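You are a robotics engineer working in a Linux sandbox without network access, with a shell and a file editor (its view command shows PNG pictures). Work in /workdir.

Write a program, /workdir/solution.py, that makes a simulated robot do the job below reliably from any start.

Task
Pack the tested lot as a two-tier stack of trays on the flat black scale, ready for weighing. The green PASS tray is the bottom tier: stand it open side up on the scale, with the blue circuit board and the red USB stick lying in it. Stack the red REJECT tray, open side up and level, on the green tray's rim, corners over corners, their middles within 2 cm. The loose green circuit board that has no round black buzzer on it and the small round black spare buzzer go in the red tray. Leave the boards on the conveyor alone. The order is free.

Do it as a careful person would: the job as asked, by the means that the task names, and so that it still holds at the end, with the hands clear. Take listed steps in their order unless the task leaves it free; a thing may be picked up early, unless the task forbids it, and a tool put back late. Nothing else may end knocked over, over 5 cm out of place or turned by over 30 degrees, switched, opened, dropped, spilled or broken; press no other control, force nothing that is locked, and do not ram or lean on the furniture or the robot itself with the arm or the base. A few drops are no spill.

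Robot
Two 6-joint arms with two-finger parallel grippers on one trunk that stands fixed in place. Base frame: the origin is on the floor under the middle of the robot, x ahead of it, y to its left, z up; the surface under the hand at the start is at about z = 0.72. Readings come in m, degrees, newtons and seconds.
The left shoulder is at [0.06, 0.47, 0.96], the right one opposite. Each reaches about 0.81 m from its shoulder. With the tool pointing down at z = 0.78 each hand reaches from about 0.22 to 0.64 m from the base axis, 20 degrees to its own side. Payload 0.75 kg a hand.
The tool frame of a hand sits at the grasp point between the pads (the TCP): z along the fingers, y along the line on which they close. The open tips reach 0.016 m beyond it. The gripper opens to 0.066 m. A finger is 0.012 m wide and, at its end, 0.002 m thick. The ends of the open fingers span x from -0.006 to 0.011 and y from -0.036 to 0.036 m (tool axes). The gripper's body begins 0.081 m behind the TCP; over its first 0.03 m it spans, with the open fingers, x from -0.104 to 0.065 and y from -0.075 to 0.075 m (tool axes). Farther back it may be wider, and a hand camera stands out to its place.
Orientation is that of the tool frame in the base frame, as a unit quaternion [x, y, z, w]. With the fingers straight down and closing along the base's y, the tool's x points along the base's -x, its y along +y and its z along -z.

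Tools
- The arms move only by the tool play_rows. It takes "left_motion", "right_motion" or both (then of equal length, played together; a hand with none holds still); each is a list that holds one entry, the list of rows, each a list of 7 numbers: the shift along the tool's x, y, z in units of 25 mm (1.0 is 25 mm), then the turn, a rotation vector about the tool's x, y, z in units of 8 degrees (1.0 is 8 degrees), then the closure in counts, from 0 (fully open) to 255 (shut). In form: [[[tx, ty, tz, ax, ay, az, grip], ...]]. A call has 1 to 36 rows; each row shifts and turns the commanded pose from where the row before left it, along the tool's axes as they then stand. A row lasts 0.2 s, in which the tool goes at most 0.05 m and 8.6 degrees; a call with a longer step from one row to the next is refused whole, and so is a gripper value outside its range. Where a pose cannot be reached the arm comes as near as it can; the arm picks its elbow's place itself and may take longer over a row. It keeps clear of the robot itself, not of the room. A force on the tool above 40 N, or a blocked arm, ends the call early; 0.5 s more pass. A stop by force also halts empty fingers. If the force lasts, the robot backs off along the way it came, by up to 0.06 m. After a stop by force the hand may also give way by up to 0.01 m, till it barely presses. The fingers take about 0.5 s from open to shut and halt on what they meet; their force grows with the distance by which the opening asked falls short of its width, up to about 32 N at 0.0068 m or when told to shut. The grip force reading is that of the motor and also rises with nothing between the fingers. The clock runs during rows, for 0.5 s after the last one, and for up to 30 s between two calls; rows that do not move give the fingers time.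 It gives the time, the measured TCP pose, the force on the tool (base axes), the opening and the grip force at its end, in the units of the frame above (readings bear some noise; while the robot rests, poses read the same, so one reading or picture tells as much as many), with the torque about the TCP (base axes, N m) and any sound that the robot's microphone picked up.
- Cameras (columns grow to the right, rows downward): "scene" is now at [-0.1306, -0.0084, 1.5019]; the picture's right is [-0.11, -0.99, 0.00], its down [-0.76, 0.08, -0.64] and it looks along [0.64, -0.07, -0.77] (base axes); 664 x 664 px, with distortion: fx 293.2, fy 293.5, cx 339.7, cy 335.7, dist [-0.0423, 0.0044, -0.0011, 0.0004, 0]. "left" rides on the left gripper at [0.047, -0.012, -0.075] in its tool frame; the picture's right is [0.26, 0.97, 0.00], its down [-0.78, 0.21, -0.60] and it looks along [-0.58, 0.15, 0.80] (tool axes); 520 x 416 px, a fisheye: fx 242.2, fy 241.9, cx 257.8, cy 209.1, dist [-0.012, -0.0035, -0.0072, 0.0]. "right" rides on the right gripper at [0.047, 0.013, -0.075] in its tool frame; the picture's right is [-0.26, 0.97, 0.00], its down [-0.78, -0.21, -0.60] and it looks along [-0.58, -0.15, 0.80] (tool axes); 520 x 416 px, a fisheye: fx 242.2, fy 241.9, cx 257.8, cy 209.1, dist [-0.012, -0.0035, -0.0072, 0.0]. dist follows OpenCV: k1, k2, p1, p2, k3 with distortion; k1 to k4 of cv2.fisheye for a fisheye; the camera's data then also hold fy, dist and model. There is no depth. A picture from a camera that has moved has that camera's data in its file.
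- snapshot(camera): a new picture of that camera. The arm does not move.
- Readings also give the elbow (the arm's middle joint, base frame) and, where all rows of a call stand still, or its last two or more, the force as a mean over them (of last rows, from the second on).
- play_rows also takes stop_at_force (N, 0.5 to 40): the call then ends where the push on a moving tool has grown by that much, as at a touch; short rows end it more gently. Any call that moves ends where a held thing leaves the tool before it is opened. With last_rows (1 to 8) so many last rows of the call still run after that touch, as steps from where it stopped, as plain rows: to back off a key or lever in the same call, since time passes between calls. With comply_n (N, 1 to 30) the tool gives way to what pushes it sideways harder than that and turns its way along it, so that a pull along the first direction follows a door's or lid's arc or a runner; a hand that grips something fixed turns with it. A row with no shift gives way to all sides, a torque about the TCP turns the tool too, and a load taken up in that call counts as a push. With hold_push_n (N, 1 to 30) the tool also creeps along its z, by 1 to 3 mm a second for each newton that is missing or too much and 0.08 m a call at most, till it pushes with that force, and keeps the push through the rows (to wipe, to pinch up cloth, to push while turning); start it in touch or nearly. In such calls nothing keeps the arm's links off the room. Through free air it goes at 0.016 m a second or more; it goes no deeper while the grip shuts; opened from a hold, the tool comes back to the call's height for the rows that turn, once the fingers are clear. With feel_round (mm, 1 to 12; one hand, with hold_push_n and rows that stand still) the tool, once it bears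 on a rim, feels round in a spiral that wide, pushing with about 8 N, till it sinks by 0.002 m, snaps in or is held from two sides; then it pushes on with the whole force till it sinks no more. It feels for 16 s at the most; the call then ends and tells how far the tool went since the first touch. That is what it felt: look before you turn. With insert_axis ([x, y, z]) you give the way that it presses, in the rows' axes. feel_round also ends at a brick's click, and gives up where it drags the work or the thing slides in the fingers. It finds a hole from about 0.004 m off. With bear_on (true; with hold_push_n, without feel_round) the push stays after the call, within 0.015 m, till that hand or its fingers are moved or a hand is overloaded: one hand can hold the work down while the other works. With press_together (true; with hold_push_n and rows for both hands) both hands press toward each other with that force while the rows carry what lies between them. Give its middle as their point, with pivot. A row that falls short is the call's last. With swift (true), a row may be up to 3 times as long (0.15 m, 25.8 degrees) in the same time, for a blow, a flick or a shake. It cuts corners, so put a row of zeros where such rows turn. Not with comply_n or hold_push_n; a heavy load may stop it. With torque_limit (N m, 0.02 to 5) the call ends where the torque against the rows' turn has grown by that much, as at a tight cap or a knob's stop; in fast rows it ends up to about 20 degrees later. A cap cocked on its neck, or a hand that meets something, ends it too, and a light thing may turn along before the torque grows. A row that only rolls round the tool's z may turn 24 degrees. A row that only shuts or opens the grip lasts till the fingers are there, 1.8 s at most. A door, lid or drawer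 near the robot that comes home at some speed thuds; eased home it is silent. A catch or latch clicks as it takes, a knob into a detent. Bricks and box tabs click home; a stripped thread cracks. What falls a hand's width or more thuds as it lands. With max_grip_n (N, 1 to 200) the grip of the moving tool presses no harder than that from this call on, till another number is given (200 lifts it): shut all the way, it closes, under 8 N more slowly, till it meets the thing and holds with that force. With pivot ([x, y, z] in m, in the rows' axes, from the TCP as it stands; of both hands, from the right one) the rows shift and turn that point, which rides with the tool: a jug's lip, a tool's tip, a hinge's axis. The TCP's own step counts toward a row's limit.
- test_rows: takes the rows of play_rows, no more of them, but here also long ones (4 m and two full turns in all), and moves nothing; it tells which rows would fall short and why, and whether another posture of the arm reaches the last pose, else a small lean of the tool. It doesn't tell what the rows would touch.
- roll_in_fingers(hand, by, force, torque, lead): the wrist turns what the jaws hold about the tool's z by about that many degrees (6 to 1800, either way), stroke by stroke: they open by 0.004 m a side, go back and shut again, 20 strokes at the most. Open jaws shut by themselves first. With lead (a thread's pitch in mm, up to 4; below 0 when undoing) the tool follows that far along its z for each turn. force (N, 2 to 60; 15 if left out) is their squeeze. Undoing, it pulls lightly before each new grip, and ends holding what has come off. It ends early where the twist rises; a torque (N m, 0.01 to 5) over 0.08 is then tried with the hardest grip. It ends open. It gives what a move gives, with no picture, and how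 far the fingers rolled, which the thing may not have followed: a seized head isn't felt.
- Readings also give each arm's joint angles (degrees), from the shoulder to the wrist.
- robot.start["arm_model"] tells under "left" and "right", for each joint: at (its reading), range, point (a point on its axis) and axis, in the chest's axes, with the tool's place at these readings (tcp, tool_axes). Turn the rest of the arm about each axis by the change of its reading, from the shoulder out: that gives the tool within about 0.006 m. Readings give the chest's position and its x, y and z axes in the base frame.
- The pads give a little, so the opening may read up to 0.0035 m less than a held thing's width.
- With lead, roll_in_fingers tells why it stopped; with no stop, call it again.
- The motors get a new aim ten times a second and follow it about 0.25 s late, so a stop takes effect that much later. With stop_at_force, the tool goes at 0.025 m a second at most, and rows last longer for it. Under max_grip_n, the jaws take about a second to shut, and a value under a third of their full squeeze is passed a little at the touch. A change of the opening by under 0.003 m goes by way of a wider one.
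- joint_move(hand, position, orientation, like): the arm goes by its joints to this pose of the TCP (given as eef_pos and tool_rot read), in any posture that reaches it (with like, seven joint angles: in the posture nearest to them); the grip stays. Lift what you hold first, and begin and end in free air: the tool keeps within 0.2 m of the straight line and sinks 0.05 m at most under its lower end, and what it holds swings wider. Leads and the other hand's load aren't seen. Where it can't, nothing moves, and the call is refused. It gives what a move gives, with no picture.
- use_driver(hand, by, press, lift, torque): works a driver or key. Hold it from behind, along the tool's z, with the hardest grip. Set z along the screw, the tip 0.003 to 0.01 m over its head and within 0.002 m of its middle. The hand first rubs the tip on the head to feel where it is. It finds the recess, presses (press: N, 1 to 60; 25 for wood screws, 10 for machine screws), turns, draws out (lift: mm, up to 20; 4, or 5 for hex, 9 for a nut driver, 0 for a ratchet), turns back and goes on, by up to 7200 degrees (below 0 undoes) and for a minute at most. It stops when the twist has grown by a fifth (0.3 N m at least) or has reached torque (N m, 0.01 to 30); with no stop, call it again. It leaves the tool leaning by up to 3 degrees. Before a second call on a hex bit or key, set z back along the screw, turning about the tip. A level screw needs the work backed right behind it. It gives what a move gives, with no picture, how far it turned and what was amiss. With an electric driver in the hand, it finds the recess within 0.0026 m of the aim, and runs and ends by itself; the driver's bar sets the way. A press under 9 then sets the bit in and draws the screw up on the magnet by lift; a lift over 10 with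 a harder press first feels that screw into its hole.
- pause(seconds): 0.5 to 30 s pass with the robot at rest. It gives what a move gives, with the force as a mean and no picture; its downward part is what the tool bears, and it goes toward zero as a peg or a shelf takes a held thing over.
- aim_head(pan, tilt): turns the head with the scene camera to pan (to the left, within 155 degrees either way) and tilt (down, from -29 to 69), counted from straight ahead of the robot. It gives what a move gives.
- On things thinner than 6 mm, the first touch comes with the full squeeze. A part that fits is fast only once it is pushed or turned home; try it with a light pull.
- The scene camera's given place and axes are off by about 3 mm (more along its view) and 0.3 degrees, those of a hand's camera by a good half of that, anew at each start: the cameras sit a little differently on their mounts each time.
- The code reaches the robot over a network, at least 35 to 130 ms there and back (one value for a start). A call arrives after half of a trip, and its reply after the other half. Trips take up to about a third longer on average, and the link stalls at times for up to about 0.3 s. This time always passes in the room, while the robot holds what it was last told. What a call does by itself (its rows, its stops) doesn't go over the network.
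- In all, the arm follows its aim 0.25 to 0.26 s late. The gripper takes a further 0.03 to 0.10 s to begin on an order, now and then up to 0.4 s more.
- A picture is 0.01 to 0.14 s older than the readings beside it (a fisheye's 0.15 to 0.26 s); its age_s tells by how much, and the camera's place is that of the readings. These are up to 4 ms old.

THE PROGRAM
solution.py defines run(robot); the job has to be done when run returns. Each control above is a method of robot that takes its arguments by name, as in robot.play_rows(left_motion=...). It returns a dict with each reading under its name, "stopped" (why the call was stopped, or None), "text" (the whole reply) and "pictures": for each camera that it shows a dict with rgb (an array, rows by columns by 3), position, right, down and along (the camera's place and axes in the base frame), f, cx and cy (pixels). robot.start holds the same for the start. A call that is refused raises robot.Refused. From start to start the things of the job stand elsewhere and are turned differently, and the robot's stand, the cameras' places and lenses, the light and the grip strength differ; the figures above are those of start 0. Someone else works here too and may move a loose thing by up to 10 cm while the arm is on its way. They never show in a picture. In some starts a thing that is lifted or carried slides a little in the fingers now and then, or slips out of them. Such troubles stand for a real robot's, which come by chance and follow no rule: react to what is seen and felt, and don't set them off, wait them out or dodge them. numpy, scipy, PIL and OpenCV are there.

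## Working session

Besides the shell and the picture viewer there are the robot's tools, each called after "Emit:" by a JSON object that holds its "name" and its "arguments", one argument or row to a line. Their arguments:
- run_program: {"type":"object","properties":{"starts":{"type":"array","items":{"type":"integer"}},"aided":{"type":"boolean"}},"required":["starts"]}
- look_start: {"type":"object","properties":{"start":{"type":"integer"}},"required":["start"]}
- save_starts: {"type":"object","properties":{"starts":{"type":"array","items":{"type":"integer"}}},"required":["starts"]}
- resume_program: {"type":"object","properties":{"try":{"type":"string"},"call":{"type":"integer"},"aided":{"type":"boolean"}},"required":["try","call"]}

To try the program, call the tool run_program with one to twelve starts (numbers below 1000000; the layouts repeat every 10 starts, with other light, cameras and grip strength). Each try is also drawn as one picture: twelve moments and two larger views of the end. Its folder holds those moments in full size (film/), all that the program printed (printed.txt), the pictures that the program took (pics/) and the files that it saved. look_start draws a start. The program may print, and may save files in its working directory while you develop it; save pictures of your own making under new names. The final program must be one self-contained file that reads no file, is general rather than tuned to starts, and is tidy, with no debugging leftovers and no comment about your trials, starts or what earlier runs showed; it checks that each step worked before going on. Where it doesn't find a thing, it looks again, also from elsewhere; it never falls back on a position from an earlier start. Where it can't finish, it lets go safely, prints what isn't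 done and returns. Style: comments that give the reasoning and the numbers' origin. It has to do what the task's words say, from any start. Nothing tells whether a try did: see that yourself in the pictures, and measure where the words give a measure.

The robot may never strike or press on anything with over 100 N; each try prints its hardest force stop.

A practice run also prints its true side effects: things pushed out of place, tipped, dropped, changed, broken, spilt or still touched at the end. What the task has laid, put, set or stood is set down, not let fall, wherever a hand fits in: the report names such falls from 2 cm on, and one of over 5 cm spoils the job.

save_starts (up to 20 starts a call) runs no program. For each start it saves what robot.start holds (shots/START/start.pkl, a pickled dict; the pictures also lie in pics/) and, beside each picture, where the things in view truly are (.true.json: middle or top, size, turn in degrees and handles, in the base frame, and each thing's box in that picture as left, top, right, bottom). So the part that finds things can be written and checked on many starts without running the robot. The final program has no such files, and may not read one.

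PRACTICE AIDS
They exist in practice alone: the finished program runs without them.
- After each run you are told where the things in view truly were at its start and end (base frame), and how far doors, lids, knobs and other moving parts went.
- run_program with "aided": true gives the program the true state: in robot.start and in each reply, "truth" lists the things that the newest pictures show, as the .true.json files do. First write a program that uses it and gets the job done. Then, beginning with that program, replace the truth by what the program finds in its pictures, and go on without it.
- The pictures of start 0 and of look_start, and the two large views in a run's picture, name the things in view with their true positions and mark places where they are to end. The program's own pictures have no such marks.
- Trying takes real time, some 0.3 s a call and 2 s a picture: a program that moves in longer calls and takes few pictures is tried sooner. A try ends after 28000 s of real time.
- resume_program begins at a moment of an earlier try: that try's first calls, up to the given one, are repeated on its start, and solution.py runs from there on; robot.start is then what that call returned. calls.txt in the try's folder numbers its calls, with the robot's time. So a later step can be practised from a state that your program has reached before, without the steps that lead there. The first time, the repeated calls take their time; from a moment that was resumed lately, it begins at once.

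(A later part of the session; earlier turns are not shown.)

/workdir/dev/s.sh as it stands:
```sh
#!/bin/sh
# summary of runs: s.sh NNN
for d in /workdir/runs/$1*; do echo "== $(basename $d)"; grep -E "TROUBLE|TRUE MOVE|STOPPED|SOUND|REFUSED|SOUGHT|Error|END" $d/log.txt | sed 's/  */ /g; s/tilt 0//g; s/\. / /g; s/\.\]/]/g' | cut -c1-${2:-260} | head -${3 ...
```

Emit:
{"name": "run_program", "arguments": {
  "starts": [40,41,42,43,44,45,46,47,48,49],
  "aided": true
}}

```text
start 40: the program ran to its end; ended at 435 s after 222 calls; force stops 0; side effects: none; picture: runs/010_start40/film.png
truly, at the start (base frame, m): pass tray middle [0.38, 0.102, 0.737], turned -90.0 degrees; kitchen scale pan top [0.428, -0.098, 0.738], turned -90.0 degrees; circuit board middle [0.546, 0.141, 0.727], turned -89.0 degrees; pass tray top [0.38, 0.102, 0.723], turned -90.0 degrees; usb stick middle [0.474, -0.226, 0.724], turned 5.0 degrees; reject tray middle [0.378, -0.402, 0.737], turned -90.0 degrees; circuit board without a buzzer middle [0.337, 0.368, 0.726], turned -82.0 degrees; reject tray top [0.378, -0.402, 0.723], turned -90.0 degrees; kitchen scale tare button middle [0.324, -0.153, 0.739], slid to -0.0 (shut 0.0, open 0.002); kitchen scale middle [0.41, -0.098, 0.729], turned -90.0 degrees; black stop button middle [0.6, 0.33, 0.779], slid to -0.0 (shut 0.0, open 0.005); number five board carrier middle [0.63, -0.048, 0.733], turned 0.0 degrees; green start button middle [0.6, 0.39, 0.779], slid to -0.0 (shut 0.0, open 0.005); red emergency stop middle [0.695, 0.335, 0.799], slid to 0.0 (shut 0.0, open 0.008); left second amplifier lead middle [0.791, 0.133, 0.846]; left switch lead middle [0.774, 0.267, 0.853]
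truly, at the end (base frame, m): pass tray middle [0.411, -0.096, 0.755], turned -87.0 degrees; kitchen scale pan top [0.428, -0.098, 0.738], turned -90.0 degrees; pass tray top [0.411, -0.096, 0.741], turned -87.0 degrees; reject tray middle [0.409, -0.097, 0.79], turned 93.0 degrees; circuit board without a buzzer middle [0.41, -0.111, 0.783], turned 3.0 degrees; reject tray top [0.409, -0.097, 0.776], turned 93.0 degrees; spare buzzer middle [0.38, -0.053, 0.782], turned 111.0 degrees; kitchen scale tare button middle [0.324, -0.153, 0.739], slid to -0.0 (shut 0.0, open 0.002); station selector middle [0.6, 0.455, 0.784], turned to 60.0 degrees (shut 0.0, open 120.0); green start button middle [0.6, 0.39, 0.779], slid to -0.0 (shut 0.0, open 0.005); speed dial middle [0.6, 0.525, 0.784], turned to 60.0 degrees (shut 0.0, open 120.0); black stop button middle [0.6, 0.33, 0.779], slid to -0.0 (shut 0.0, open 0.005); direction switch middle [0.6, 0.595, 0.784], turned to 90.0 degrees (shut 0.0, open 90.0); kitchen scale middle [0.41, -0.098, 0.729], turned -90.0 degrees
truly, parts that move: kitchen scale tare button slides from 0 (shut) to 2 (open) mm: -0 at the start, -0 to -0 on the way, -0 at the end; black stop button slides from 0 (shut) to 5 (open) mm: -0 at the start, -0 to -0 on the way, -0 at the end; green start button slides from 0 (shut) to 5 (open) mm: -0 at the start, -0 to -0 on the way, -0 at the end; red emergency stop slides from 0 (shut) to 8 (open) mm: 0 at the start, 0 to 0 on the way, 0 at the end; station selector turns from 0 (shut) to 120 (open) degrees: 60 at the start, 60 to 60 on the way, 60 at the end; speed dial turns from 0 (shut) to 120 (open) degrees: 60 at the start, 60 to 60 on the way, 60 at the end; direction switch turns from 0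 (shut) to 90 (open) degrees: 90 at the start, 90 to 90 on the way, 90 at the end; main switch turns from 0 (shut) to 90 (open) degrees: 90 at the start, 90 to 90 on the way, 90 at the end
Trying again, as the green tray is not where it was seen.

start 41: the program ran to its end; ended at 418 s after 215 calls; force stops 0; side effects: none; picture: runs/010_start41/film.png
truly, at the start (base frame, m): pass tray middle [0.354, 0.275, 0.737], turned -91.0 degrees; kitchen scale pan top [0.428, 0.056, 0.738], turned -90.0 degrees; circuit board middle [0.486, 0.192, 0.727], turned 86.0 degrees; pass tray top [0.354, 0.275, 0.723], turned -91.0 degrees; usb stick middle [0.46, -0.325, 0.724], turned -70.0 degrees; reject tray middle [0.35, -0.175, 0.737], turned -90.0 degrees; circuit board without a buzzer middle [0.341, 0.479, 0.726], turned 156.0 degrees; reject tray top [0.35, -0.175, 0.723], turned -90.0 degrees; kitchen scale tare button middle [0.324, 0.001, 0.739], slid to -0.0 (shut 0.0, open 0.002); black stop button middle [0.6, 0.33, 0.779], slid to -0.0 (shut 0.0, open 0.005); green start button middle [0.6, 0.39, 0.779], slid to -0.0 (shut 0.0, open 0.005); kitchen scale middle [0.41, 0.056, 0.729], turned -90.0 degrees; station selector middle [0.6, 0.455, 0.784], turned to 60.0 degrees (shut 0.0, open 120.0); red emergency stop middle [0.695, 0.335, 0.799], slid to 0.0 (shut 0.0, open 0.008); direction switch middle [0.6, 0.595, 0.784], turned to 90.0 degrees (shut 0.0, open 90.0); number five board carrier middle [0.63, 0.106, 0.733], turned 0.0 degrees
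truly, at the end (base frame, m): pass tray middle [0.422, 0.052, 0.755], turned -91.0 degrees; kitchen scale pan top [0.428, 0.056, 0.738], turned -90.0 degrees; pass tray top [0.422, 0.052, 0.741], turned -91.0 degrees; usb stick middle [0.414, 0.011, 0.746], turned -1.0 degrees; reject tray middle [0.427, 0.054, 0.79], turned -91.0 degrees; circuit board without a buzzer middle [0.429, 0.063, 0.783], turned 179.0 degrees; reject tray top [0.427, 0.054, 0.776], turned -91.0 degrees; spare buzzer middle [0.402, 0.004, 0.782], turned -17.0 degrees; station selector middle [0.6, 0.455, 0.784], turned to 60.0 degrees (shut 0.0, open 120.0); green start button middle [0.6, 0.39, 0.779], slid to -0.0 (shut 0.0, open 0.005); speed dial middle [0.6, 0.525, 0.784], turned to 60.0 degrees (shut 0.0, open 120.0); black stop button middle [0.6, 0.33, 0.779], slid to -0.0 (shut 0.0, open 0.005); direction switch middle [0.6, 0.595, 0.784], turned to 90.0 degrees (shut 0.0, open 90.0)
truly, parts that move: kitchen scale tare button slides from 0 (shut) to 2 (open) mm: -0 at the start, -0 to -0 on the way, -0 at the end; black stop button slides from 0 (shut) to 5 (open) mm: -0 at the start, -0 to -0 on the way, -0 at the end; green start button slides from 0 (shut) to 5 (open) mm: -0 at the start, -0 to -0 on the way, -0 at the end; station selector turns from 0 (shut) to 120 (open) degrees: 60 at the start, 60 to 60 on the way, 60 at the end; red emergency stop slides from 0 (shut) to 8 (open) mm: 0 at the start, 0 to 0 on the way, 0 at the end; direction switch turns from 0 (shut) to 90 (open) degrees: 90 at the start, 90 to 90 on the way, 90 at the end; main switch turns from 0 (shut) to 90 (open) degrees: 90 at the start, 90 to 90 on the way, 90 at the end; speed dial turns from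 0 (shut) to 120 (open) degrees: 60 at the start, 60 to 60 on the way, 60 at the end

start 42: the program ran to its end; ended at 398 s after 179 calls; force stops 0; side effects: none; picture: runs/010_start42/film.png
truly, at the start (base frame, m): pass tray middle [0.294, 0.134, 0.737], turned -89.0 degrees; kitchen scale pan top [0.378, -0.082, 0.738], turned -90.0 degrees; circuit board middle [0.457, 0.101, 0.727], turned 148.0 degrees; pass tray top [0.294, 0.134, 0.723], turned -89.0 degrees; usb stick middle [0.575, -0.283, 0.724], turned -105.0 degrees; reject tray middle [0.365, -0.406, 0.737], turned -90.0 degrees; circuit board without a buzzer middle [0.407, 0.346, 0.726], turned -90.0 degrees; reject tray top [0.365, -0.406, 0.723], turned -90.0 degrees; spare buzzer middle [0.565, -0.17, 0.725], turned -38.0 degrees; kitchen scale middle [0.36, -0.082, 0.729], turned -90.0 degrees; kitchen scale tare button middle [0.274, -0.137, 0.739], slid to -0.0 (shut 0.0, open 0.002); number five board carrier middle [0.58, -0.032, 0.733], turned 0.0 degrees; black stop button middle [0.55, 0.28, 0.779], slid to -0.0 (shut 0.0, open 0.005); right cylinder cable middle [0.732, -0.241, 0.851]; right switch lead middle [0.724, -0.283, 0.853]; right amplifier lead middle [0.736, -0.107, 0.814]
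truly, at the end (base frame, m): pass tray middle [0.294, 0.134, 0.737], turned -89.0 degrees; kitchen scale pan top [0.378, -0.082, 0.738], turned -90.0 degrees; circuit board middle [0.457, 0.101, 0.727], turned 148.0 degrees; pass tray top [0.294, 0.134, 0.723], turned -89.0 degrees; usb stick middle [0.575, -0.283, 0.724], turned -105.0 degrees; reject tray middle [0.365, -0.406, 0.737], turned -90.0 degrees; circuit board without a buzzer middle [0.407, 0.346, 0.726], turned -90.0 degrees; reject tray top [0.365, -0.406, 0.723], turned -90.0 degrees; speed dial middle [0.55, 0.475, 0.784], turned to 60.0 degrees (shut 0.0, open 120.0); station selector middle [0.55, 0.405, 0.784], turned to 60.0 degrees (shut 0.0, open 120.0); kitchen scale tare button middle [0.274, -0.137, 0.739], slid to -0.0 (shut 0.0, open 0.002); direction switch middle [0.55, 0.545, 0.784], turned to 90.0 degrees (shut 0.0, open 90.0); green start button middle [0.55, 0.34, 0.779], slid to -0.0 (shut 0.0, open 0.005); black stop button middle [0.55, 0.28, 0.779], slid to -0.0 (shut 0.0, open 0.005); main switch middle [0.55, 0.615, 0.784], turned to 90.0 degrees (shut 0.0, open 90.0); kitchen scale middle [0.36, -0.082, 0.729], turned -90.0 degrees
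truly, parts that move: kitchen scale tare button slides from 0 (shut) to 2 (open) mm: -0 at the start, -0 to -0 on the way, -0 at the end; black stop button slides from 0 (shut) to 5 (open) mm: -0 at the start, -0 to -0 on the way, -0 at the end; speed dial turns from 0 (shut) to 120 (open) degrees: 60 at the start, 60 to 60 on the way, 60 at the end; station selector turns from 0 (shut) to 120 (open) degrees: 60 at the start, 60 to 60 on the way, 60 at the end; direction switch turns from 0 (shut) to 90 (open) degrees: 90 at the start, 90 to 90 on the way, 90 at the end; green start button slides from 0 (shut) to 5 (open) mm: -0 at the start, -0 to -0 on the way, -0 at the end; main switch turns from 0 (shut) to 90 (open) degrees: 90 at the start, 90 to 90 on the way, 90 at the end; right near clamp jaw slides from 0 (shut) to 60 (open) mm: 0.3 at the start, 0.3 to 0.3 on the way, 0.3 at the end
Trying again, as the red tray is not where it was seen.
Trying again, as the red tray is not where it was seen.
Trying again, as the red tray is not where it was seen.
Trying again, as the fingers missed the buzzer.
Trying again, as the red tray is not where it was seen.
Not done: the buzzer is not in its place on the red tray.
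Not done: the green tray is not in its place on the scale.
Not done: the USB stick is not in its place on the green tray.
Not done: the blue board is not in its place on the green tray.
Not done: the red tray is not in its place on the green tray.
Not done: the green board is not in its place on the red tray.

start 43: the program ran to its end; ended at 450 s after 158 calls; force stops 0; side effects: none; picture: runs/010_start43/film.png
truly, at the start (base frame, m): pass tray middle [0.294, 0.219, 0.737], turned 76.0 degrees; kitchen scale pan top [0.378, 0.023, 0.738], turned -90.0 degrees; circuit board middle [0.45, 0.228, 0.727], turned 155.0 degrees; pass tray top [0.294, 0.219, 0.723], turned 76.0 degrees; usb stick middle [0.375, -0.301, 0.724], turned 65.0 degrees; reject tray middle [0.3, -0.158, 0.737], turned -90.0 degrees; circuit board without a buzzer middle [0.392, 0.421, 0.726], turned -134.0 degrees; reject tray top [0.3, -0.158, 0.723], turned -90.0 degrees; spare buzzer middle [0.562, -0.117, 0.725], turned 48.0 degrees; black stop button middle [0.55, 0.28, 0.779], slid to -0.0 (shut 0.0, open 0.005); green start button middle [0.55, 0.34, 0.779], slid to -0.0 (shut 0.0, open 0.005); station selector middle [0.55, 0.405, 0.784], turned to 60.0 degrees (shut 0.0, open 120.0); red emergency stop middle [0.645, 0.285, 0.799], slid to 0.0 (shut 0.0, open 0.008); kitchen scale tare button middle [0.274, -0.032, 0.739], slid to -0.0 (shut 0.0, open 0.002); kitchen scale middle [0.36, 0.023, 0.729], turned -90.0 degrees; speed dial middle [0.55, 0.475, 0.784], turned to 60.0 degrees (shut 0.0, open 120.0)
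truly, at the end (base frame, m): pass tray middle [0.294, 0.219, 0.737], turned 76.0 degrees; kitchen scale pan top [0.378, 0.023, 0.738], turned -90.0 degrees; circuit board middle [0.45, 0.228, 0.727], turned 155.0 degrees; pass tray top [0.294, 0.219, 0.723], turned 76.0 degrees; usb stick middle [0.375, -0.301, 0.724], turned 65.0 degrees; reject tray middle [0.3, -0.158, 0.737], turned -90.0 degrees; circuit board without a buzzer middle [0.392, 0.421, 0.726], turned -134.0 degrees; reject tray top [0.3, -0.158, 0.723], turned -90.0 degrees; spare buzzer middle [0.326, -0.207, 0.729], turned 68.0 degrees; speed dial middle [0.55, 0.475, 0.784], turned to 60.0 degrees (shut 0.0, open 120.0); station selector middle [0.55, 0.405, 0.784], turned to 60.0 degrees (shut 0.0, open 120.0); direction switch middle [0.55, 0.545, 0.784], turned to 90.0 degrees (shut 0.0, open 90.0); green start button middle [0.55, 0.34, 0.779], slid to -0.0 (shut 0.0, open 0.005); black stop button middle [0.55, 0.28, 0.779], slid to -0.0 (shut 0.0, open 0.005); main switch middle [0.55, 0.615, 0.784], turned to 90.0 degrees (shut 0.0, open 90.0); kitchen scale tare button middle [0.274, -0.032, 0.739], slid to -0.0 (shut 0.0, open 0.002)
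truly, parts that move: black stop button slides from 0 (shut) to 5 (open) mm: -0 at the start, -0 to -0 on the way, -0 at the end; green start button slides from 0 (shut) to 5 (open) mm: -0 at the start, -0 to -0 on the way, -0 at the end; station selector turns from 0 (shut) to 120 (open) degrees: 60 at the start, 60 to 60 on the way, 60 at the end; red emergency stop slides from 0 (shut) to 8 (open) mm: 0 at the start, 0 to 0 on the way, 0 at the end; kitchen scale tare button slides from 0 (shut) to 2 (open) mm: -0 at the start, -0 to -0 on the way, -0 at the end; speed dial turns from 0 (shut) to 120 (open) degrees: 60 at the start, 60 to 60 on the way, 60 at the end; direction switch turns from 0 (shut) to 90 (open) degrees: 90 at the start, 90 to 90 on the way, 90 at the end; main switch turns from 0 (shut) to 90 (open) degrees: 90 at the start, 90 to 90 on the way, 90 at the end
Trying again, as the scale is nowhere to be seen.
Trying again, as the scale is nowhere to be seen.
Trying again, as the scale is nowhere to be seen.
Trying again, as the scale is nowhere to be seen.
Trying again, as the scale is nowhere to be seen.
Not done: the green tray is not in its place on the scale.
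Not done: the USB stick is not in its place on the green tray.
Not done: the blue board is not in its place on the green tray.
Not done: the red tray is not in its place on the green tray.
Not done: the green board is not in its place on the red tray.

start 44: the program ran to its end; ended at 399 s after 204 calls; force stops 0; side effects: none; picture: runs/010_start44/film.png
truly, at the start (base frame, m): pass tray middle [0.38, 0.154, 0.737], turned -90.0 degrees; kitchen scale pan top [0.428, -0.046, 0.738], turned -90.0 degrees; circuit board middle [0.495, 0.171, 0.727], turned 0.0 degrees; pass tray top [0.38, 0.154, 0.723], turned -90.0 degrees; usb stick middle [0.571, -0.342, 0.724], turned 155.0 degrees; reject tray middle [0.36, -0.314, 0.737], turned -90.0 degrees; circuit board without a buzzer middle [0.414, 0.321, 0.726], turned 144.0 degrees; reject tray top [0.36, -0.314, 0.723], turned -90.0 degrees; kitchen scale tare button middle [0.324, -0.101, 0.739], slid to -0.0 (shut 0.0, open 0.002); kitchen scale middle [0.41, -0.046, 0.729], turned -90.0 degrees; black stop button middle [0.6, 0.33, 0.779], slid to -0.0 (shut 0.0, open 0.005); number five board carrier middle [0.63, 0.004, 0.733], turned 0.0 degrees; green start button middle [0.6, 0.39, 0.779], slid to -0.0 (shut 0.0, open 0.005)
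truly, at the end (base frame, m): pass tray middle [0.422, -0.047, 0.755], turned -90.0 degrees; kitchen scale pan top [0.428, -0.046, 0.738], turned -90.0 degrees; pass tray top [0.422, -0.047, 0.741], turned -90.0 degrees; reject tray middle [0.421, -0.047, 0.79], turned -90.0 degrees; circuit board without a buzzer middle [0.423, -0.041, 0.783], turned 180.0 degrees; reject tray top [0.421, -0.047, 0.776], turned -90.0 degrees; spare buzzer middle [0.45, -0.098, 0.782], turned -149.0 degrees; kitchen scale tare button middle [0.324, -0.101, 0.739], slid to -0.0 (shut 0.0, open 0.002); station selector middle [0.6, 0.455, 0.784], turned to 60.0 degrees (shut 0.0, open 120.0); green start button middle [0.6, 0.39, 0.779], slid to -0.0 (shut 0.0, open 0.005); speed dial middle [0.6, 0.525, 0.784], turned to 60.0 degrees (shut 0.0, open 120.0); black stop button middle [0.6, 0.33, 0.779], slid to -0.0 (shut 0.0, open 0.005); direction switch middle [0.6, 0.595, 0.784], turned to 90.0 degrees (shut 0.0, open 90.0); kitchen scale middle [0.41, -0.046, 0.729], turned -90.0 degrees
truly, parts that move: kitchen scale tare button slides from 0 (shut) to 2 (open) mm: -0 at the start, -0 to -0 on the way, -0 at the end; black stop button slides from 0 (shut) to 5 (open) mm: -0 at the start, -0 to -0 on the way, -0 at the end; green start button slides from 0 (shut) to 5 (open) mm: -0 at the start, -0 to -0 on the way, -0 at the end; station selector turns from 0 (shut) to 120 (open) degrees: 60 at the start, 60 to 60 on the way, 60 at the end; speed dial turns from 0 (shut) to 120 (open) degrees: 60 at the start, 60 to 60 on the way, 60 at the end; direction switch turns from 0 (shut) to 90 (open) degrees: 90 at the start, 90 to 90 on the way, 90 at the end; main switch turns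 from 0 (shut) to 90 (open) degrees: 90 at the start, 90 to 90 on the way, 90 at the end; red emergency stop slides from 0 (shut) to 8 (open) mm: 0 at the start, 0 to 0 on the way, 0 at the end

start 45: the program ran to its end; ended at 405 s after 213 calls; force stops 0; side effects: none; picture: runs/010_start45/film.png
truly, at the start (base frame, m): pass tray middle [0.304, 0.098, 0.737], turned -175.0 degrees; kitchen scale pan top [0.378, -0.09, 0.738], turned -90.0 degrees; circuit board middle [0.526, 0.157, 0.727], turned 90.0 degrees; pass tray top [0.304, 0.098, 0.723], turned -175.0 degrees; usb stick middle [0.496, -0.336, 0.724], turned -40.0 degrees; reject tray middle [0.331, -0.336, 0.737], turned -90.0 degrees; circuit board without a buzzer middle [0.305, 0.235, 0.726], turned -52.0 degrees; reject tray top [0.331, -0.336, 0.723], turned -90.0 degrees; spare buzzer middle [0.45, -0.24, 0.725], turned 177.0 degrees; kitchen scale tare button middle [0.274, -0.145, 0.739], slid to -0.0 (shut 0.0, open 0.002); kitchen scale middle [0.36, -0.09, 0.729], turned -90.0 degrees; black stop button middle [0.55, 0.33, 0.779], slid to -0.0 (shut 0.0, open 0.005); number five board carrier middle [0.58, -0.04, 0.733], turned 0.0 degrees; green start button middle [0.55, 0.39, 0.779], slid to -0.0 (shut 0.0, open 0.005); red emergency stop middle [0.645, 0.335, 0.799], slid to 0.0 (shut 0.0, open 0.008); left second amplifier lead middle [0.741, 0.133, 0.846]
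truly, at the end (base frame, m): pass tray middle [0.374, -0.087, 0.755], turned -90.0 degrees; kitchen scale pan top [0.378, -0.09, 0.738], turned -90.0 degrees; pass tray top [0.374, -0.087, 0.741], turned -90.0 degrees; reject tray middle [0.374, -0.088, 0.79], turned -91.0 degrees; circuit board without a buzzer middle [0.373, -0.08, 0.783], turned -1.0 degrees; reject tray top [0.374, -0.088, 0.776], turned -91.0 degrees; spare buzzer middle [0.34, -0.139, 0.782], turned 176.0 degrees; station selector middle [0.55, 0.455, 0.784], turned to 60.0 degrees (shut 0.0, open 120.0); kitchen scale tare button middle [0.274, -0.145, 0.739], slid to -0.0 (shut 0.0, open 0.002); green start button middle [0.55, 0.39, 0.779], slid to -0.0 (shut 0.0, open 0.005); speed dial middle [0.55, 0.525, 0.784], turned to 60.0 degrees (shut 0.0, open 120.0); black stop button middle [0.55, 0.33, 0.779], slid to -0.0 (shut 0.0, open 0.005); direction switch middle [0.55, 0.595, 0.784], turned to 90.0 degrees (shut 0.0, open 90.0); kitchen scale middle [0.36, -0.09, 0.729], turned -90.0 degrees; red emergency stop middle [0.645, 0.335, 0.799], slid to 0.0 (shut 0.0, open 0.008)
truly, parts that move: kitchen scale tare button slides from 0 (shut) to 2 (open) mm: -0 at the start, -0 to -0 on the way, -0 at the end; black stop button slides from 0 (shut) to 5 (open) mm: -0 at the start, -0 to -0 on the way, -0 at the end; green start button slides from 0 (shut) to 5 (open) mm: -0 at the start, -0 to -0 on the way, -0 at the end; red emergency stop slides from 0 (shut) to 8 (open) mm: 0 at the start, 0 to 0 on the way, 0 at the end; station selector turns from 0 (shut) to 120 (open) degrees: 60 at the start, 60 to 60 on the way, 60 at the end; speed dial turns from 0 (shut) to 120 (open) degrees: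 60 at the start, 60 to 60 on the way, 60 at the end; direction switch turns from 0 (shut) to 90 (open) degrees: 90 at the start, 90 to 90 on the way, 90 at the end; right near clamp jaw slides from 0 (shut) to 60 (open) mm: 0.3 at the start, 0.3 to 0.3 on the way, 0.3 at the end

start 46: the program ran to its end; ended at 446 s after 215 calls; force stops 0; side effects: none; picture: runs/010_start46/film.png
truly, at the start (base frame, m): pass tray middle [0.383, 0.231, 0.737], turned 100.0 degrees; kitchen scale pan top [0.428, 0.041, 0.738], turned -90.0 degrees; circuit board middle [0.546, 0.221, 0.727], turned 145.0 degrees; pass tray top [0.383, 0.231, 0.723], turned 100.0 degrees; usb stick middle [0.52, -0.351, 0.724], turned -8.0 degrees; reject tray middle [0.377, -0.272, 0.737], turned -90.0 degrees; circuit board without a buzzer middle [0.473, 0.396, 0.726], turned -7.0 degrees; reject tray top [0.377, -0.272, 0.723], turned -90.0 degrees; spare buzzer middle [0.526, -0.144, 0.725], turned 100.0 degrees; black stop button middle [0.6, 0.33, 0.779], slid to -0.0 (shut 0.0, open 0.005); green start button middle [0.6, 0.39, 0.779], slid to -0.0 (shut 0.0, open 0.005); station selector middle [0.6, 0.455, 0.784], turned to 60.0 degrees (shut 0.0, open 120.0); red emergency stop middle [0.695, 0.335, 0.799], slid to 0.0 (shut 0.0, open 0.008); speed dial middle [0.6, 0.525, 0.784], turned to 60.0 degrees (shut 0.0, open 120.0); kitchen scale tare button middle [0.324, -0.014, 0.739], slid to -0.0 (shut 0.0, open 0.002); left switch lead middle [0.774, 0.267, 0.853]
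truly, at the end (base frame, m): pass tray middle [0.421, 0.038, 0.755], turned 90.0 degrees; kitchen scale pan top [0.428, 0.041, 0.738], turned -90.0 degrees; pass tray top [0.421, 0.038, 0.741], turned 90.0 degrees; reject tray middle [0.421, 0.039, 0.79], turned -90.0 degrees; circuit board without a buzzer middle [0.422, 0.047, 0.783], turned 0.0 degrees; reject tray top [0.421, 0.039, 0.776], turned -90.0 degrees; spare buzzer middle [0.451, -0.016, 0.782], turned 68.0 degrees; station selector middle [0.6, 0.455, 0.784], turned to 60.0 degrees (shut 0.0, open 120.0); green start button middle [0.6, 0.39, 0.779], slid to -0.0 (shut 0.0, open 0.005); speed dial middle [0.6, 0.525, 0.784], turned to 60.0 degrees (shut 0.0, open 120.0); black stop button middle [0.6, 0.33, 0.779], slid to -0.0 (shut 0.0, open 0.005); direction switch middle [0.6, 0.595, 0.784], turned to 90.0 degrees (shut 0.0, open 90.0); kitchen scale tare button middle [0.324, -0.014, 0.739], slid to -0.0 (shut 0.0, open 0.002)
truly, parts that move: black stop button slides from 0 (shut) to 5 (open) mm: -0 at the start, -0 to -0 on the way, -0 at the end; green start button slides from 0 (shut) to 5 (open) mm: -0 at the start, -0 to -0 on the way, -0 at the end; station selector turns from 0 (shut) to 120 (open) degrees: 60 at the start, 60 to 60 on the way, 60 at the end; red emergency stop slides from 0 (shut) to 8 (open) mm: 0 at the start, 0 to 0 on the way, 0 at the end; speed dial turns from 0 (shut) to 120 (open) degrees: 60 at the start, 60 to 60 on the way, 60 at the end; kitchen scale tare button slides from 0 (shut) to 2 (open) mm: -0 at the start, -0 to -0 on the way, -0 at the end; direction switch turns from 0 (shut) to 90 (open) degrees: 90 at the start, 90 to 90 on the way, 90 at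 the end; main switch turns from 0 (shut) to 90 (open) degrees: 90 at the start, 90 to 90 on the way, 90 at the end

start 47: the program ran to its end; ended at 420 s after 209 calls; force stops 0; side effects: none; picture: runs/010_start47/film.png
truly, at the start (base frame, m): pass tray middle [0.363, 0.213, 0.737], turned -174.0 degrees; kitchen scale pan top [0.378, -0.116, 0.738], turned -90.0 degrees; circuit board middle [0.468, 0.099, 0.727], turned 90.0 degrees; pass tray top [0.363, 0.213, 0.723], turned -174.0 degrees; usb stick middle [0.514, -0.249, 0.724], turned -29.0 degrees; reject tray middle [0.346, -0.367, 0.737], turned -90.0 degrees; circuit board without a buzzer middle [0.368, 0.357, 0.726], turned 174.0 degrees; reject tray top [0.346, -0.367, 0.723], turned -90.0 degrees; spare buzzer middle [0.462, -0.26, 0.725], turned 29.0 degrees; kitchen scale middle [0.36, -0.116, 0.729], turned -90.0 degrees; kitchen scale tare button middle [0.274, -0.171, 0.739], slid to -0.0 (shut 0.0, open 0.002); black stop button middle [0.55, 0.28, 0.779], slid to -0.0 (shut 0.0, open 0.005); green start button middle [0.55, 0.34, 0.779], slid to -0.0 (shut 0.0, open 0.005); number five board carrier middle [0.58, -0.066, 0.733], turned 0.0 degrees; red emergency stop middle [0.645, 0.285, 0.799], slid to 0.0 (shut 0.0, open 0.008); station selector middle [0.55, 0.405, 0.784], turned to 60.0 degrees (shut 0.0, open 120.0)
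truly, at the end (base frame, m): pass tray middle [0.368, -0.118, 0.755], turned 89.0 degrees; kitchen scale pan top [0.378, -0.116, 0.738], turned -90.0 degrees; pass tray top [0.368, -0.118, 0.741], turned 89.0 degrees; reject tray middle [0.368, -0.118, 0.79], turned 89.0 degrees; circuit board without a buzzer middle [0.368, -0.13, 0.783], turned 179.0 degrees; reject tray top [0.368, -0.118, 0.776], turned 89.0 degrees; spare buzzer middle [0.394, -0.069, 0.782], turned -151.0 degrees; kitchen scale tare button middle [0.274, -0.171, 0.739], slid to -0.0 (shut 0.0, open 0.002); station selector middle [0.55, 0.405, 0.784], turned to 60.0 degrees (shut 0.0, open 120.0); speed dial middle [0.55, 0.475, 0.784], turned to 60.0 degrees (shut 0.0, open 120.0); green start button middle [0.55, 0.34, 0.779], slid to -0.0 (shut 0.0, open 0.005); direction switch middle [0.55, 0.545, 0.784], turned to 90.0 degrees (shut 0.0, open 90.0); black stop button middle [0.55, 0.28, 0.779], slid to -0.0 (shut 0.0, open 0.005); kitchen scale middle [0.36, -0.116, 0.729], turned -90.0 degrees; red emergency stop middle [0.645, 0.285, 0.799], slid to 0.0 (shut 0.0, open 0.008); blue spot switch middle [0.645, 0.615, 0.784], turned to 90.0 degrees (shut 0.0, open 90.0)
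truly, parts that move: kitchen scale tare button slides from 0 (shut) to 2 (open) mm: -0 at the start, -0 to -0 on the way, -0 at the end; black stop button slides from 0 (shut) to 5 (open) mm: -0 at the start, -0 to -0 on the way, -0 at the end; green start button slides from 0 (shut) to 5 (open) mm: -0 at the start, -0 to -0 on the way, -0 at the end; red emergency stop slides from 0 (shut) to 8 (open) mm: 0 at the start, 0 to 0 on the way, 0 at the end; station selector turns from 0 (shut) to 120 (open) degrees: 60 at the start, 60 to 60 on the way, 60 at the end; speed dial turns from 0 (shut) to 120 (open) degrees: 60 at the start, 60 to 60 on the way, 60 at the end; direction switch turns from 0 (shut) to 90 (open) degrees: 90 at the start, 90 to 90 on the way, 90 at the end; right near clamp jaw slides from 0 (shut) to 60 (open) mm: 0.3 at the start, 0.3 to 0.3 on the way, 0.3 at the end

start 48: the program ran to its end; ended at 473 s after 240 calls; force stops 0; side effects: none; picture: runs/010_start48/film.png
truly, at the start (base frame, m): pass tray middle [0.298, 0.158, 0.737], turned 100.0 degrees; kitchen scale pan top [0.407, -0.05, 0.738], turned -90.0 degrees; circuit board middle [0.483, 0.155, 0.727], turned 113.0 degrees; pass tray top [0.298, 0.158, 0.723], turned 100.0 degrees; usb stick middle [0.465, -0.292, 0.724], turned -174.0 degrees; reject tray middle [0.299, -0.365, 0.737], turned -90.0 degrees; circuit board without a buzzer middle [0.455, 0.359, 0.726], turned -85.0 degrees; reject tray top [0.299, -0.365, 0.723], turned -90.0 degrees; spare buzzer middle [0.537, -0.135, 0.725], turned 171.0 degrees; black stop button middle [0.55, 0.28, 0.779], slid to -0.0 (shut 0.0, open 0.005); kitchen scale tare button middle [0.303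, -0.105, 0.739], slid to -0.0 (shut 0.0, open 0.002); green start button middle [0.55, 0.34, 0.779], slid to -0.0 (shut 0.0, open 0.005); kitchen scale middle [0.389, -0.05, 0.729], turned -90.0 degrees; red emergency stop middle [0.645, 0.285, 0.799], slid to 0.0 (shut 0.0, open 0.008); station selector middle [0.55, 0.405, 0.784], turned to 60.0 degrees (shut 0.0, open 120.0); left switch lead middle [0.724, 0.217, 0.853]
truly, at the end (base frame, m): pass tray middle [0.386, -0.038, 0.755], turned 90.0 degrees; kitchen scale pan top [0.407, -0.05, 0.738], turned -90.0 degrees; pass tray top [0.386, -0.038, 0.741], turned 90.0 degrees; reject tray middle [0.384, -0.038, 0.79], turned 90.0 degrees; circuit board without a buzzer middle [0.384, -0.049, 0.783], turned 179.0 degrees; reject tray top [0.384, -0.038, 0.776], turned 90.0 degrees; spare buzzer middle [0.411, 0.011, 0.782], turned -99.0 degrees; speed dial middle [0.55, 0.475, 0.784], turned to 60.0 degrees (shut 0.0, open 120.0); station selector middle [0.55, 0.405, 0.784], turned to 60.0 degrees (shut 0.0, open 120.0); direction switch middle [0.55, 0.545, 0.784], turned to 90.0 degrees (shut 0.0, open 90.0); green start button middle [0.55, 0.34, 0.779], slid to -0.0 (shut 0.0, open 0.005); black stop button middle [0.55, 0.28, 0.779], slid to -0.0 (shut 0.0, open 0.005); kitchen scale tare button middle [0.303, -0.105, 0.739], slid to -0.0 (shut 0.0, open 0.002); red emergency stop middle [0.645, 0.285, 0.799], slid to 0.0 (shut 0.0, open 0.008); kitchen scale middle [0.389, -0.05, 0.729], turned -90.0 degrees; blue spot switch middle [0.645, 0.615, 0.784], turned to 90.0 degrees (shut 0.0, open 90.0)
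truly, parts that move: black stop button slides from 0 (shut) to 5 (open) mm: -0 at the start, -0 to -0 on the way, -0 at the end; kitchen scale tare button slides from 0 (shut) to 2 (open) mm: -0 at the start, -0 to -0 on the way, -0 at the end; green start button slides from 0 (shut) to 5 (open) mm: -0 at the start, -0 to -0 on the way, -0 at the end; red emergency stop slides from 0 (shut) to 8 (open) mm: 0 at the start, 0 to 0 on the way, 0 at the end; station selector turns from 0 (shut) to 120 (open) degrees: 60 at the start, 60 to 60 on the way, 60 at the end; speed dial turns from 0 (shut) to 120 (open) degrees: 60 at the start, 60 to 60 on the way, 60 at the end; direction switch turns from 0 (shut) to 90 (open) degrees: 90 at the start, 90 to 90 on the way, 90 at the end; main switch turns from 0 (shut) to 90 (open) degrees: 90 at the start, 90 to 90 on the way, 90 at the end

start 49: the program ran to its end; ended at 388 s after 198 calls; force stops 0; side effects: none; picture: runs/010_start49/film.png
truly, at the start (base frame, m): pass tray middle [0.347, 0.221, 0.737], turned -107.0 degrees; kitchen scale pan top [0.395, 0.0, 0.738], turned -90.0 degrees; circuit board middle [0.597, 0.196, 0.727], turned -130.0 degrees; pass tray top [0.347, 0.221, 0.723], turned -107.0 degrees; usb stick middle [0.568, -0.347, 0.724], turned 168.0 degrees; reject tray middle [0.36, -0.296, 0.737], turned -90.0 degrees; circuit board without a buzzer middle [0.477, 0.331, 0.726], turned 7.0 degrees; reject tray top [0.36, -0.296, 0.723], turned -90.0 degrees; spare buzzer middle [0.401, -0.111, 0.725], turned 0.0 degrees; black stop button middle [0.6, 0.33, 0.779], slid to -0.0 (shut 0.0, open 0.005); kitchen scale middle [0.377, 0.0, 0.729], turned -90.0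 degrees; kitchen scale tare button middle [0.291, -0.055, 0.739], slid to -0.0 (shut 0.0, open 0.002); number five board carrier middle [0.597, 0.05, 0.733], turned 0.0 degrees; station selector middle [0.6, 0.455, 0.784], turned to 60.0 degrees (shut 0.0, open 120.0); red emergency stop middle [0.695, 0.335, 0.799], slid to 0.0 (shut 0.0, open 0.008); left switch lead middle [0.774, 0.267, 0.853]
truly, at the end (base frame, m): pass tray middle [0.389, -0.005, 0.755], turned -90.0 degrees; kitchen scale pan top [0.395, 0.0, 0.738], turned -90.0 degrees; pass tray top [0.389, -0.005, 0.741], turned -90.0 degrees; reject tray middle [0.39, -0.005, 0.79], turned -90.0 degrees; circuit board without a buzzer middle [0.392, 0.004, 0.783], turned 0.0 degrees; reject tray top [0.39, -0.005, 0.776], turned -90.0 degrees; spare buzzer middle [0.363, -0.057, 0.782], turned -30.0 degrees; station selector middle [0.6, 0.455, 0.784], turned to 60.0 degrees (shut 0.0, open 120.0); green start button middle [0.6, 0.39, 0.779], slid to -0.0 (shut 0.0, open 0.005); speed dial middle [0.6, 0.525, 0.784], turned to 60.0 degrees (shut 0.0, open 120.0); black stop button middle [0.6, 0.33, 0.779], slid to -0.0 (shut 0.0, open 0.005); direction switch middle [0.6, 0.595, 0.784], turned to 90.0 degrees (shut 0.0, open 90.0); kitchen scale tare button middle [0.291, -0.055, 0.739], slid to -0.0 (shut 0.0, open 0.002)
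truly, parts that move: black stop button slides from 0 (shut) to 5 (open) mm: -0 at the start, -0 to -0 on the way, -0 at the end; kitchen scale tare button slides from 0 (shut) to 2 (open) mm: -0 at the start, -0 to -0 on the way, -0 at the end; station selector turns from 0 (shut) to 120 (open) degrees: 60 at the start, 60 to 60 on the way, 60 at the end; red emergency stop slides from 0 (shut) to 8 (open) mm: 0 at the start, 0 to 0 on the way, 0 at the end; speed dial turns from 0 (shut) to 120 (open) degrees: 60 at the start, 60 to 60 on the way, 60 at the end; direction switch turns from 0 (shut) to 90 (open) degrees: 90 at the start, 90 to 90 on the way, 90 at the end; main switch turns from 0 (shut) to 90 (open) degrees: 90 at the start, 90 to 90 on the way, 90 at the end; green start button slides from 0 (shut) to 5 (open) mm: -0 at the start, -0 to -0 on the way, -0 at the end
```

```bash
cd /workdir && dev/s.sh 010 && echo && cut -c1-220 runs/010_start42/log.txt | head -60
```

```text
== 010_start40
[51] TRUE MOVE pass tray [40 81 0] 
[55] TROUBLE the green tray is not where it was seen
[222] END cpu 69 t 434.8 | buzzer [45.5 26.7 4 18 ]  | green tray [ 1 2 18 -87]  | USB stick [ 43.1 19.8 4 -90 ]  | blue board [-17.9 1.9 4 0 ]  | red tray [ 0.9 -2 35 0 ]  | green board [-14 -0.3 4 0 ] 
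== 010_start41
[215] END cpu 79 t 417.7 | buzzer [ 50.4 -24.1 4 74 ]  | green tray [12 -4 18 89]  | USB stick [ 41.1 -7.3 4 -90 ]  | blue board [-21 1.6 4 0 ]  | red tray [-2.1 5 35 0 ]  | green board [-9 1.8 4 0 ] 
== 010_start42
[29] TROUBLE the red tray is not where it was seen
[68] TROUBLE the red tray is not where it was seen
[104] TROUBLE the red tray is not where it was seen
[134] TROUBLE the fingers missed the buzzer
[163] TROUBLE the red tray is not where it was seen
[179] END cpu 97 t 397.4 | buzzer [-249 224 0 52]  | green tray [-66 216 0 -89]  | USB stick [421.8 273.7 0 -16 ]  | blue board [ 35.8 162.4 0 -33 ]  | red tray [541.2 61.6 0 -1 ]  | green board [-752 42 0 -90] 
== 010_start43
[14] TRUE MOVE spare buzzer [-84 -29 0] 
[72] TROUBLE the scale is nowhere to be seen
[93] TROUBLE the scale is nowhere to be seen
[114] TROUBLE the scale is nowhere to be seen
[135] TROUBLE the scale is nowhere to be seen
[156] TROUBLE the scale is nowhere to be seen
[158] END cpu 131 t 449.9 | buzzer [ 49 26 4 -22]  | green tray [-66 196 0 76]  | USB stick [-485 -204.4 0 -11 ]  | blue board [ 46.5 -149.2 0 -11 ]  | red tray [-364.3 -97 0 14 ]  | green board [-579 92 0 46] 
== 010_start44
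[204] END cpu 66 t 398.4 | buzzer [ 51 29 4 -59]  | green tray [ 12 -1 18 -90]  | USB stick [ 42 5 4 -89]  | blue board [-22 -1 4 0]  | red tray [ 0 -1 35 0]  | green board [-6 2 4 -0] 
== 010_start45
[213] END cpu 79 t 405.0 | buzzer [ 51.6 -33.1 4 87 ]  | green tray [ 14 3 18 -90]  | USB stick [ 42 -7 4 -90]  | blue board [-16 1 4 0]  | red tray [ 1 0 35 -1]  | green board [-8 -1.1 4 0 ] 
== 010_start46
[15] TRUE MOVE spare buzzer [-10 51 0] 
[215] END cpu 84 t 445.6 | buzzer [ 55 30 4 -22]  | green tray [ 11 -3 18 -90]  | USB stick [-42 -4 4 -90]  | blue board [23 -4 4 0]  | red tray [ 1 0 35 0]  | green board [-8 1 4 0] 
== 010_start47
[209] END cpu 68 t 419.8 | buzzer [ 49.4 -25.1 4 -60 ]  | green tray [ 8 -2 18 89]  | USB stick [-39.1 5.3 4 -90 ]  | blue board [20 0.3 4 0 ]  | red tray [ 0 0 35 0]  | green board [-12 -0.2 4 0 ] 
== 010_start48
[49] TRUE MOVE pass tray [61 -6 0] 
[240] END cpu 73 t 473.2 | buzzer [ 49 -27 4 -9]  | green tray [ -3 12 18 -90]  | USB stick [-43 -5 4 -89]  | blue board [21 0 4 0]  | red tray [ 0 2 35 0]  | green board [-11 0 4 -1] 
== 010_start49
[198] END cpu 68 t 387.8 | buzzer [ 52 -27 4 60]  | green tray [ 12 -5 18 -90]  | USB stick [ 43 4 4 -87]  | blue board [-20 0 4 -1]  | red tray [ 0 1 35 0]  | green board [-9 2 4 0] 

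[6] survey scale[-2  1  0  0] green tray[3 3 0 0] red tray[ 1 -7  0 -1] blue board[-5  3  0 -2] green board[ 0 -2  0  1] USB stick[5 5 0 0] buzzer[ 3 -1  0 38]
[6] PLAN buzzer right cost 5.3 lean -28 [-7.3  4.2 16.9] spot [-50. -27.]
[9] see right red tray moved 0 0.50 1.00 [0.6 0.7] err [ 1.2 -6.8  0.  -0.6  0. ] shift [-2.5 -9.3  2.3] [-0.9  0.7  0.3]
[13] see right buzzer moved 5 0.32 1.00 [2.5 2.6] err [-0.3 -4.6  1.9 38.   0. ]
[15]   refit buzzer 1.00 24 [-0.2 -0.3  1.4  0.4 -0.2 -0. ] err [-0.5 -4.9  3.3 38.   0.4]
[24] touch right hand-goal [ 1.3  1.1 -2.7  0.3 -0.5  0. ] deficits [-1.1 -0.2  0.9  0.2 -0.8 -0.6  2. ]
[25] picked buzzer gap 11.6
[27]   refit buzzer 1.00 4 [ 2.3  4.  -2.  -0.2  0.5 -0. ] err None
[27]   refit red tray 1.00 5 [ 0.   0.9 -0.  -0.   0.   0.3] err None
[29] see right red tray None None None err [ 1.2 -6.8  0.  -0.6  0. ] shift [-2.5 -9.3  2.3] [-0.9  0.7  0.3]
[29] TROUBLE the red tray is not where it was seen
[40] touch right hand-goal [ 3.7  1.   2.8  0.4 -1.   0.1] deficits [-0.3  1.2  0.7 -0.3  0.2  1.   0.1  1.5  5.4]
[45] survey scale[-2  1  0  0] green tray[2 3 0 1] red tray[ 1 -7  0 -1] blue board[-5  3  0  1] green board[ 0 -2  0  1] USB stick[5 5 0 1] buzzer[ 0  0  0 37]
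[45] PLAN buzzer right cost 5.3 lean -28 [-7.3  4.2 16.9] spot [-50. -27.]
[48] see right red tray moved 0 0.35 1.00 [0.5 0.6] err [ 1.4 -6.9  0.  -0.9  0. ] shift [-2.3 -9.4  2.1] [-1.   0.6  0.1]
[52] see right buzzer moved 5 0.33 1.00 [2.4 2.3] err [ 0.6 -4.2  1.  37.   0. ]
[54]   refit buzzer 1.00 24 [ 0.  -0.4  1.2  0.1 -0.   0. ] err [ 0.6 -4.7  2.3 37.   0.1]
[63] touch right hand-goal [ 0.6  0.8 -1.6  0.1 -0.2 -0.2] deficits [ 0.1 -0.3 -0.6 -1.8  0.3  0.2  2. ]
[64] picked buzzer gap 11.6
[66]   refit buzzer 1.00 5 [ 2.4  4.6 -0.8 -0.   0.5 -0. ] err [ 1.5 -6.4  1.3 38.3  0.2]
[66]   refit red tray 1.00 10 [ 0.   1.   0.6  0.1 -0.   0.3] err None
[68] see right red tray None None None err [ 1.4 -6.9  0.  -0.9  0. ] shift [-2.3 -9.4  2.1] [-1.   0.6  0.1]
[68] TROUBLE the red tray is not where it was seen
[78] touch right hand-goal [ 2.1  1.9  1.   0.3 -0.1  0. ] deficits [-1.6  1.5  2.3  1.6  0.5  1.3  2.2  3.1]
[83] survey scale[-2  1  0  0] green tray[2 3 0 1] red tray[ 1 -7  0 -1] blue board[-5  3  0 -2] green board[ 0 -2  0  0] USB stick[5 4 0 1] buzzer[ 2 -1  0 39]
[83] PLAN buzzer right cost 5.3 lean -28 [-7.3  4.2 16.9] spot [-50. -27.]
[86] see right red tray moved 0 0.38 1.00 [0.6 0.6] err [ 1.4 -6.9  0.  -0.9  0. ] shift [-2.3 -9.4  2.3] [-0.9  0.6  0. ]
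[90] see right buzzer moved 4 0.33 1.00 [2.3 2.4] err [ 0.1 -4.3  1.4 39.   0. ]
[92]   refit buzzer 1.00 24 [-0.1 -0.1  1.5  0.3 -0.2 -0. ] err [ 0.  -4.4  3.  39.   0.4]
[99] touch right hand-goal [ 0.4  0.   2.2 -0.1  0.1 -0.2] deficits [ 2.3 -3.6 -1.3 -2.8 -1. ]
[100] picked buzzer gap 11.7
[102]   refit buzzer 0.67 4 [ 0.1  2.8 -1.4  0.1 -0.3 -0. ] err None
[102]   refit red tray 1.00 6 [ 0.   0.9  0.4  0.1 -0.   0.2] err None
[104] see right red tray None None None err [ 1.4 -6.9  0.  -0.9  0. ] shift [-2.3 -9.4  2.3] [-0.9  0.6  0. ]
[104] TROUBLE the red tray is not where it was seen
[114] touch right hand-goal [-0.1 -0.1  2.2 -0.1 -0.1 -0.3] deficits [ 0.5 -0.1  0.8  2.1  2.4  1.8  0.5  3.1]
[119] survey scale[-2  1  0  0] green tray[2 3 0 0] red tray[ 1 -7  0 -1] blue board[-5  3  0 -2] green board[ 0 -2  0  0] USB stick[5 4 0 1] buzzer[ 2  0  0 40]
[119] PLAN buzzer right cost 5.3 lean -28 [-7.3  4.2 16.9] spot [-50. -27.]
[122] see right red tray moved 0 0.36 1.00 [0.5 0.6] err [ 1.3 -6.8  0.  -0.8  0. ] shift [-2.1 -9.5  2.1] [-0.9  0.7  0.1]
[126] see right buzzer moved 5 0.33 1.00 [2.6 2.6] err [-0.2 -4.4  0.9 40.   0. ]
[128]   refit buzzer 1.00 24 [ 0.1 -0.1  1.8  0.3  0.1 -0. ] err [-0.1 -4.5  2.7 40.   0.3]
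[133] touch right hand-goal [ 0.3  0.8  8.9  0.2 -0.   0.1] deficits [ 4.7 -5.3  0.5]
[134] TROUBLE the fingers missed the buzzer
[139] survey scale[-2  1  0  0] green tray[2 3 0 1] red tray[ 1 -7  0 -1] blue board[-5  3  0 -1] green board[ 0 -2  0  0] USB stick[5 4 0 1] buzzer[ 2  0  0 40]
[139] PLAN buzzer right cost 5.3 lean -28 [-7.3  4.2 16.9] spot [-50. -27.]
[142] see right red tray moved 0 0.38 1.00 [0.5 0.7] err [ 1.4 -6.9  0.  -1.1  0. ] shift [-2.1 -9.3  2.2] [-0.9  0.7 -0.2]
[146] see right buzzer moved 4 0.33 1.00 [2.3 2.4] err [-0.  -4.3  1.3 40.   0. ]
[148]   refit buzzer 1.00 24 [-0.2 -0.3  1.7 -0.   0.   0. ] err [-0.2 -4.5  3.1 40.   0. ]
[158] touch right hand-goal [ 1.   0.6 -2.2 -0.2 -0.2 -0. ] deficits [-1.2  3.1  1.5  2.8  1.9  3.2  2.5  5.8]
[159] picked buzzer gap 11.8
[161]   refit buzzer 1.00 5 [ 3.   4.5 -1.2  0.2 -0.3 -0. ] err [ 1.  -6.5  1.9 40.   0.1]
[161]   refit red tray 1.00 10 [0.  1.1 0.6 0.1 0.  0.3] err None
[163] see right red tray None None None err [ 1.4 -6.9  0.  -1.1  0. ] shift [-2.1 -9.3  2.2] [-0.9  0.7 -0.2]
[163] TROUBLE the red tray is not where it was seen
[174] touch right hand-goal [ 3.1  1.5  1.7 -0.1 -0.6  0.3] deficits [ 1.  -0.3 -0.8  0.3  0.9  0.8  0.   0.4  4.5]
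[179] survey scale[-2  1  0  0] green tray[2 3 0 1] red tray[ 1 -7  0 -1] blue board[-5  3  0 -2] green board[ 0 -2  0  1] USB stick[5 4 0 1] buzzer[ 1 -1  0 38]
[179] END cpu 97 t 397.4 | buzzer [-249.  224.    0.   52.] tilt 0 | green tray [-66. 216.   0. -89.] tilt 0 | USB stick [421.8 273.7   0.  -16. ] tilt 0 | blue board [ 35.8 162.4   0.  -33. ] tilt 0 | red tray [541.2  6
```

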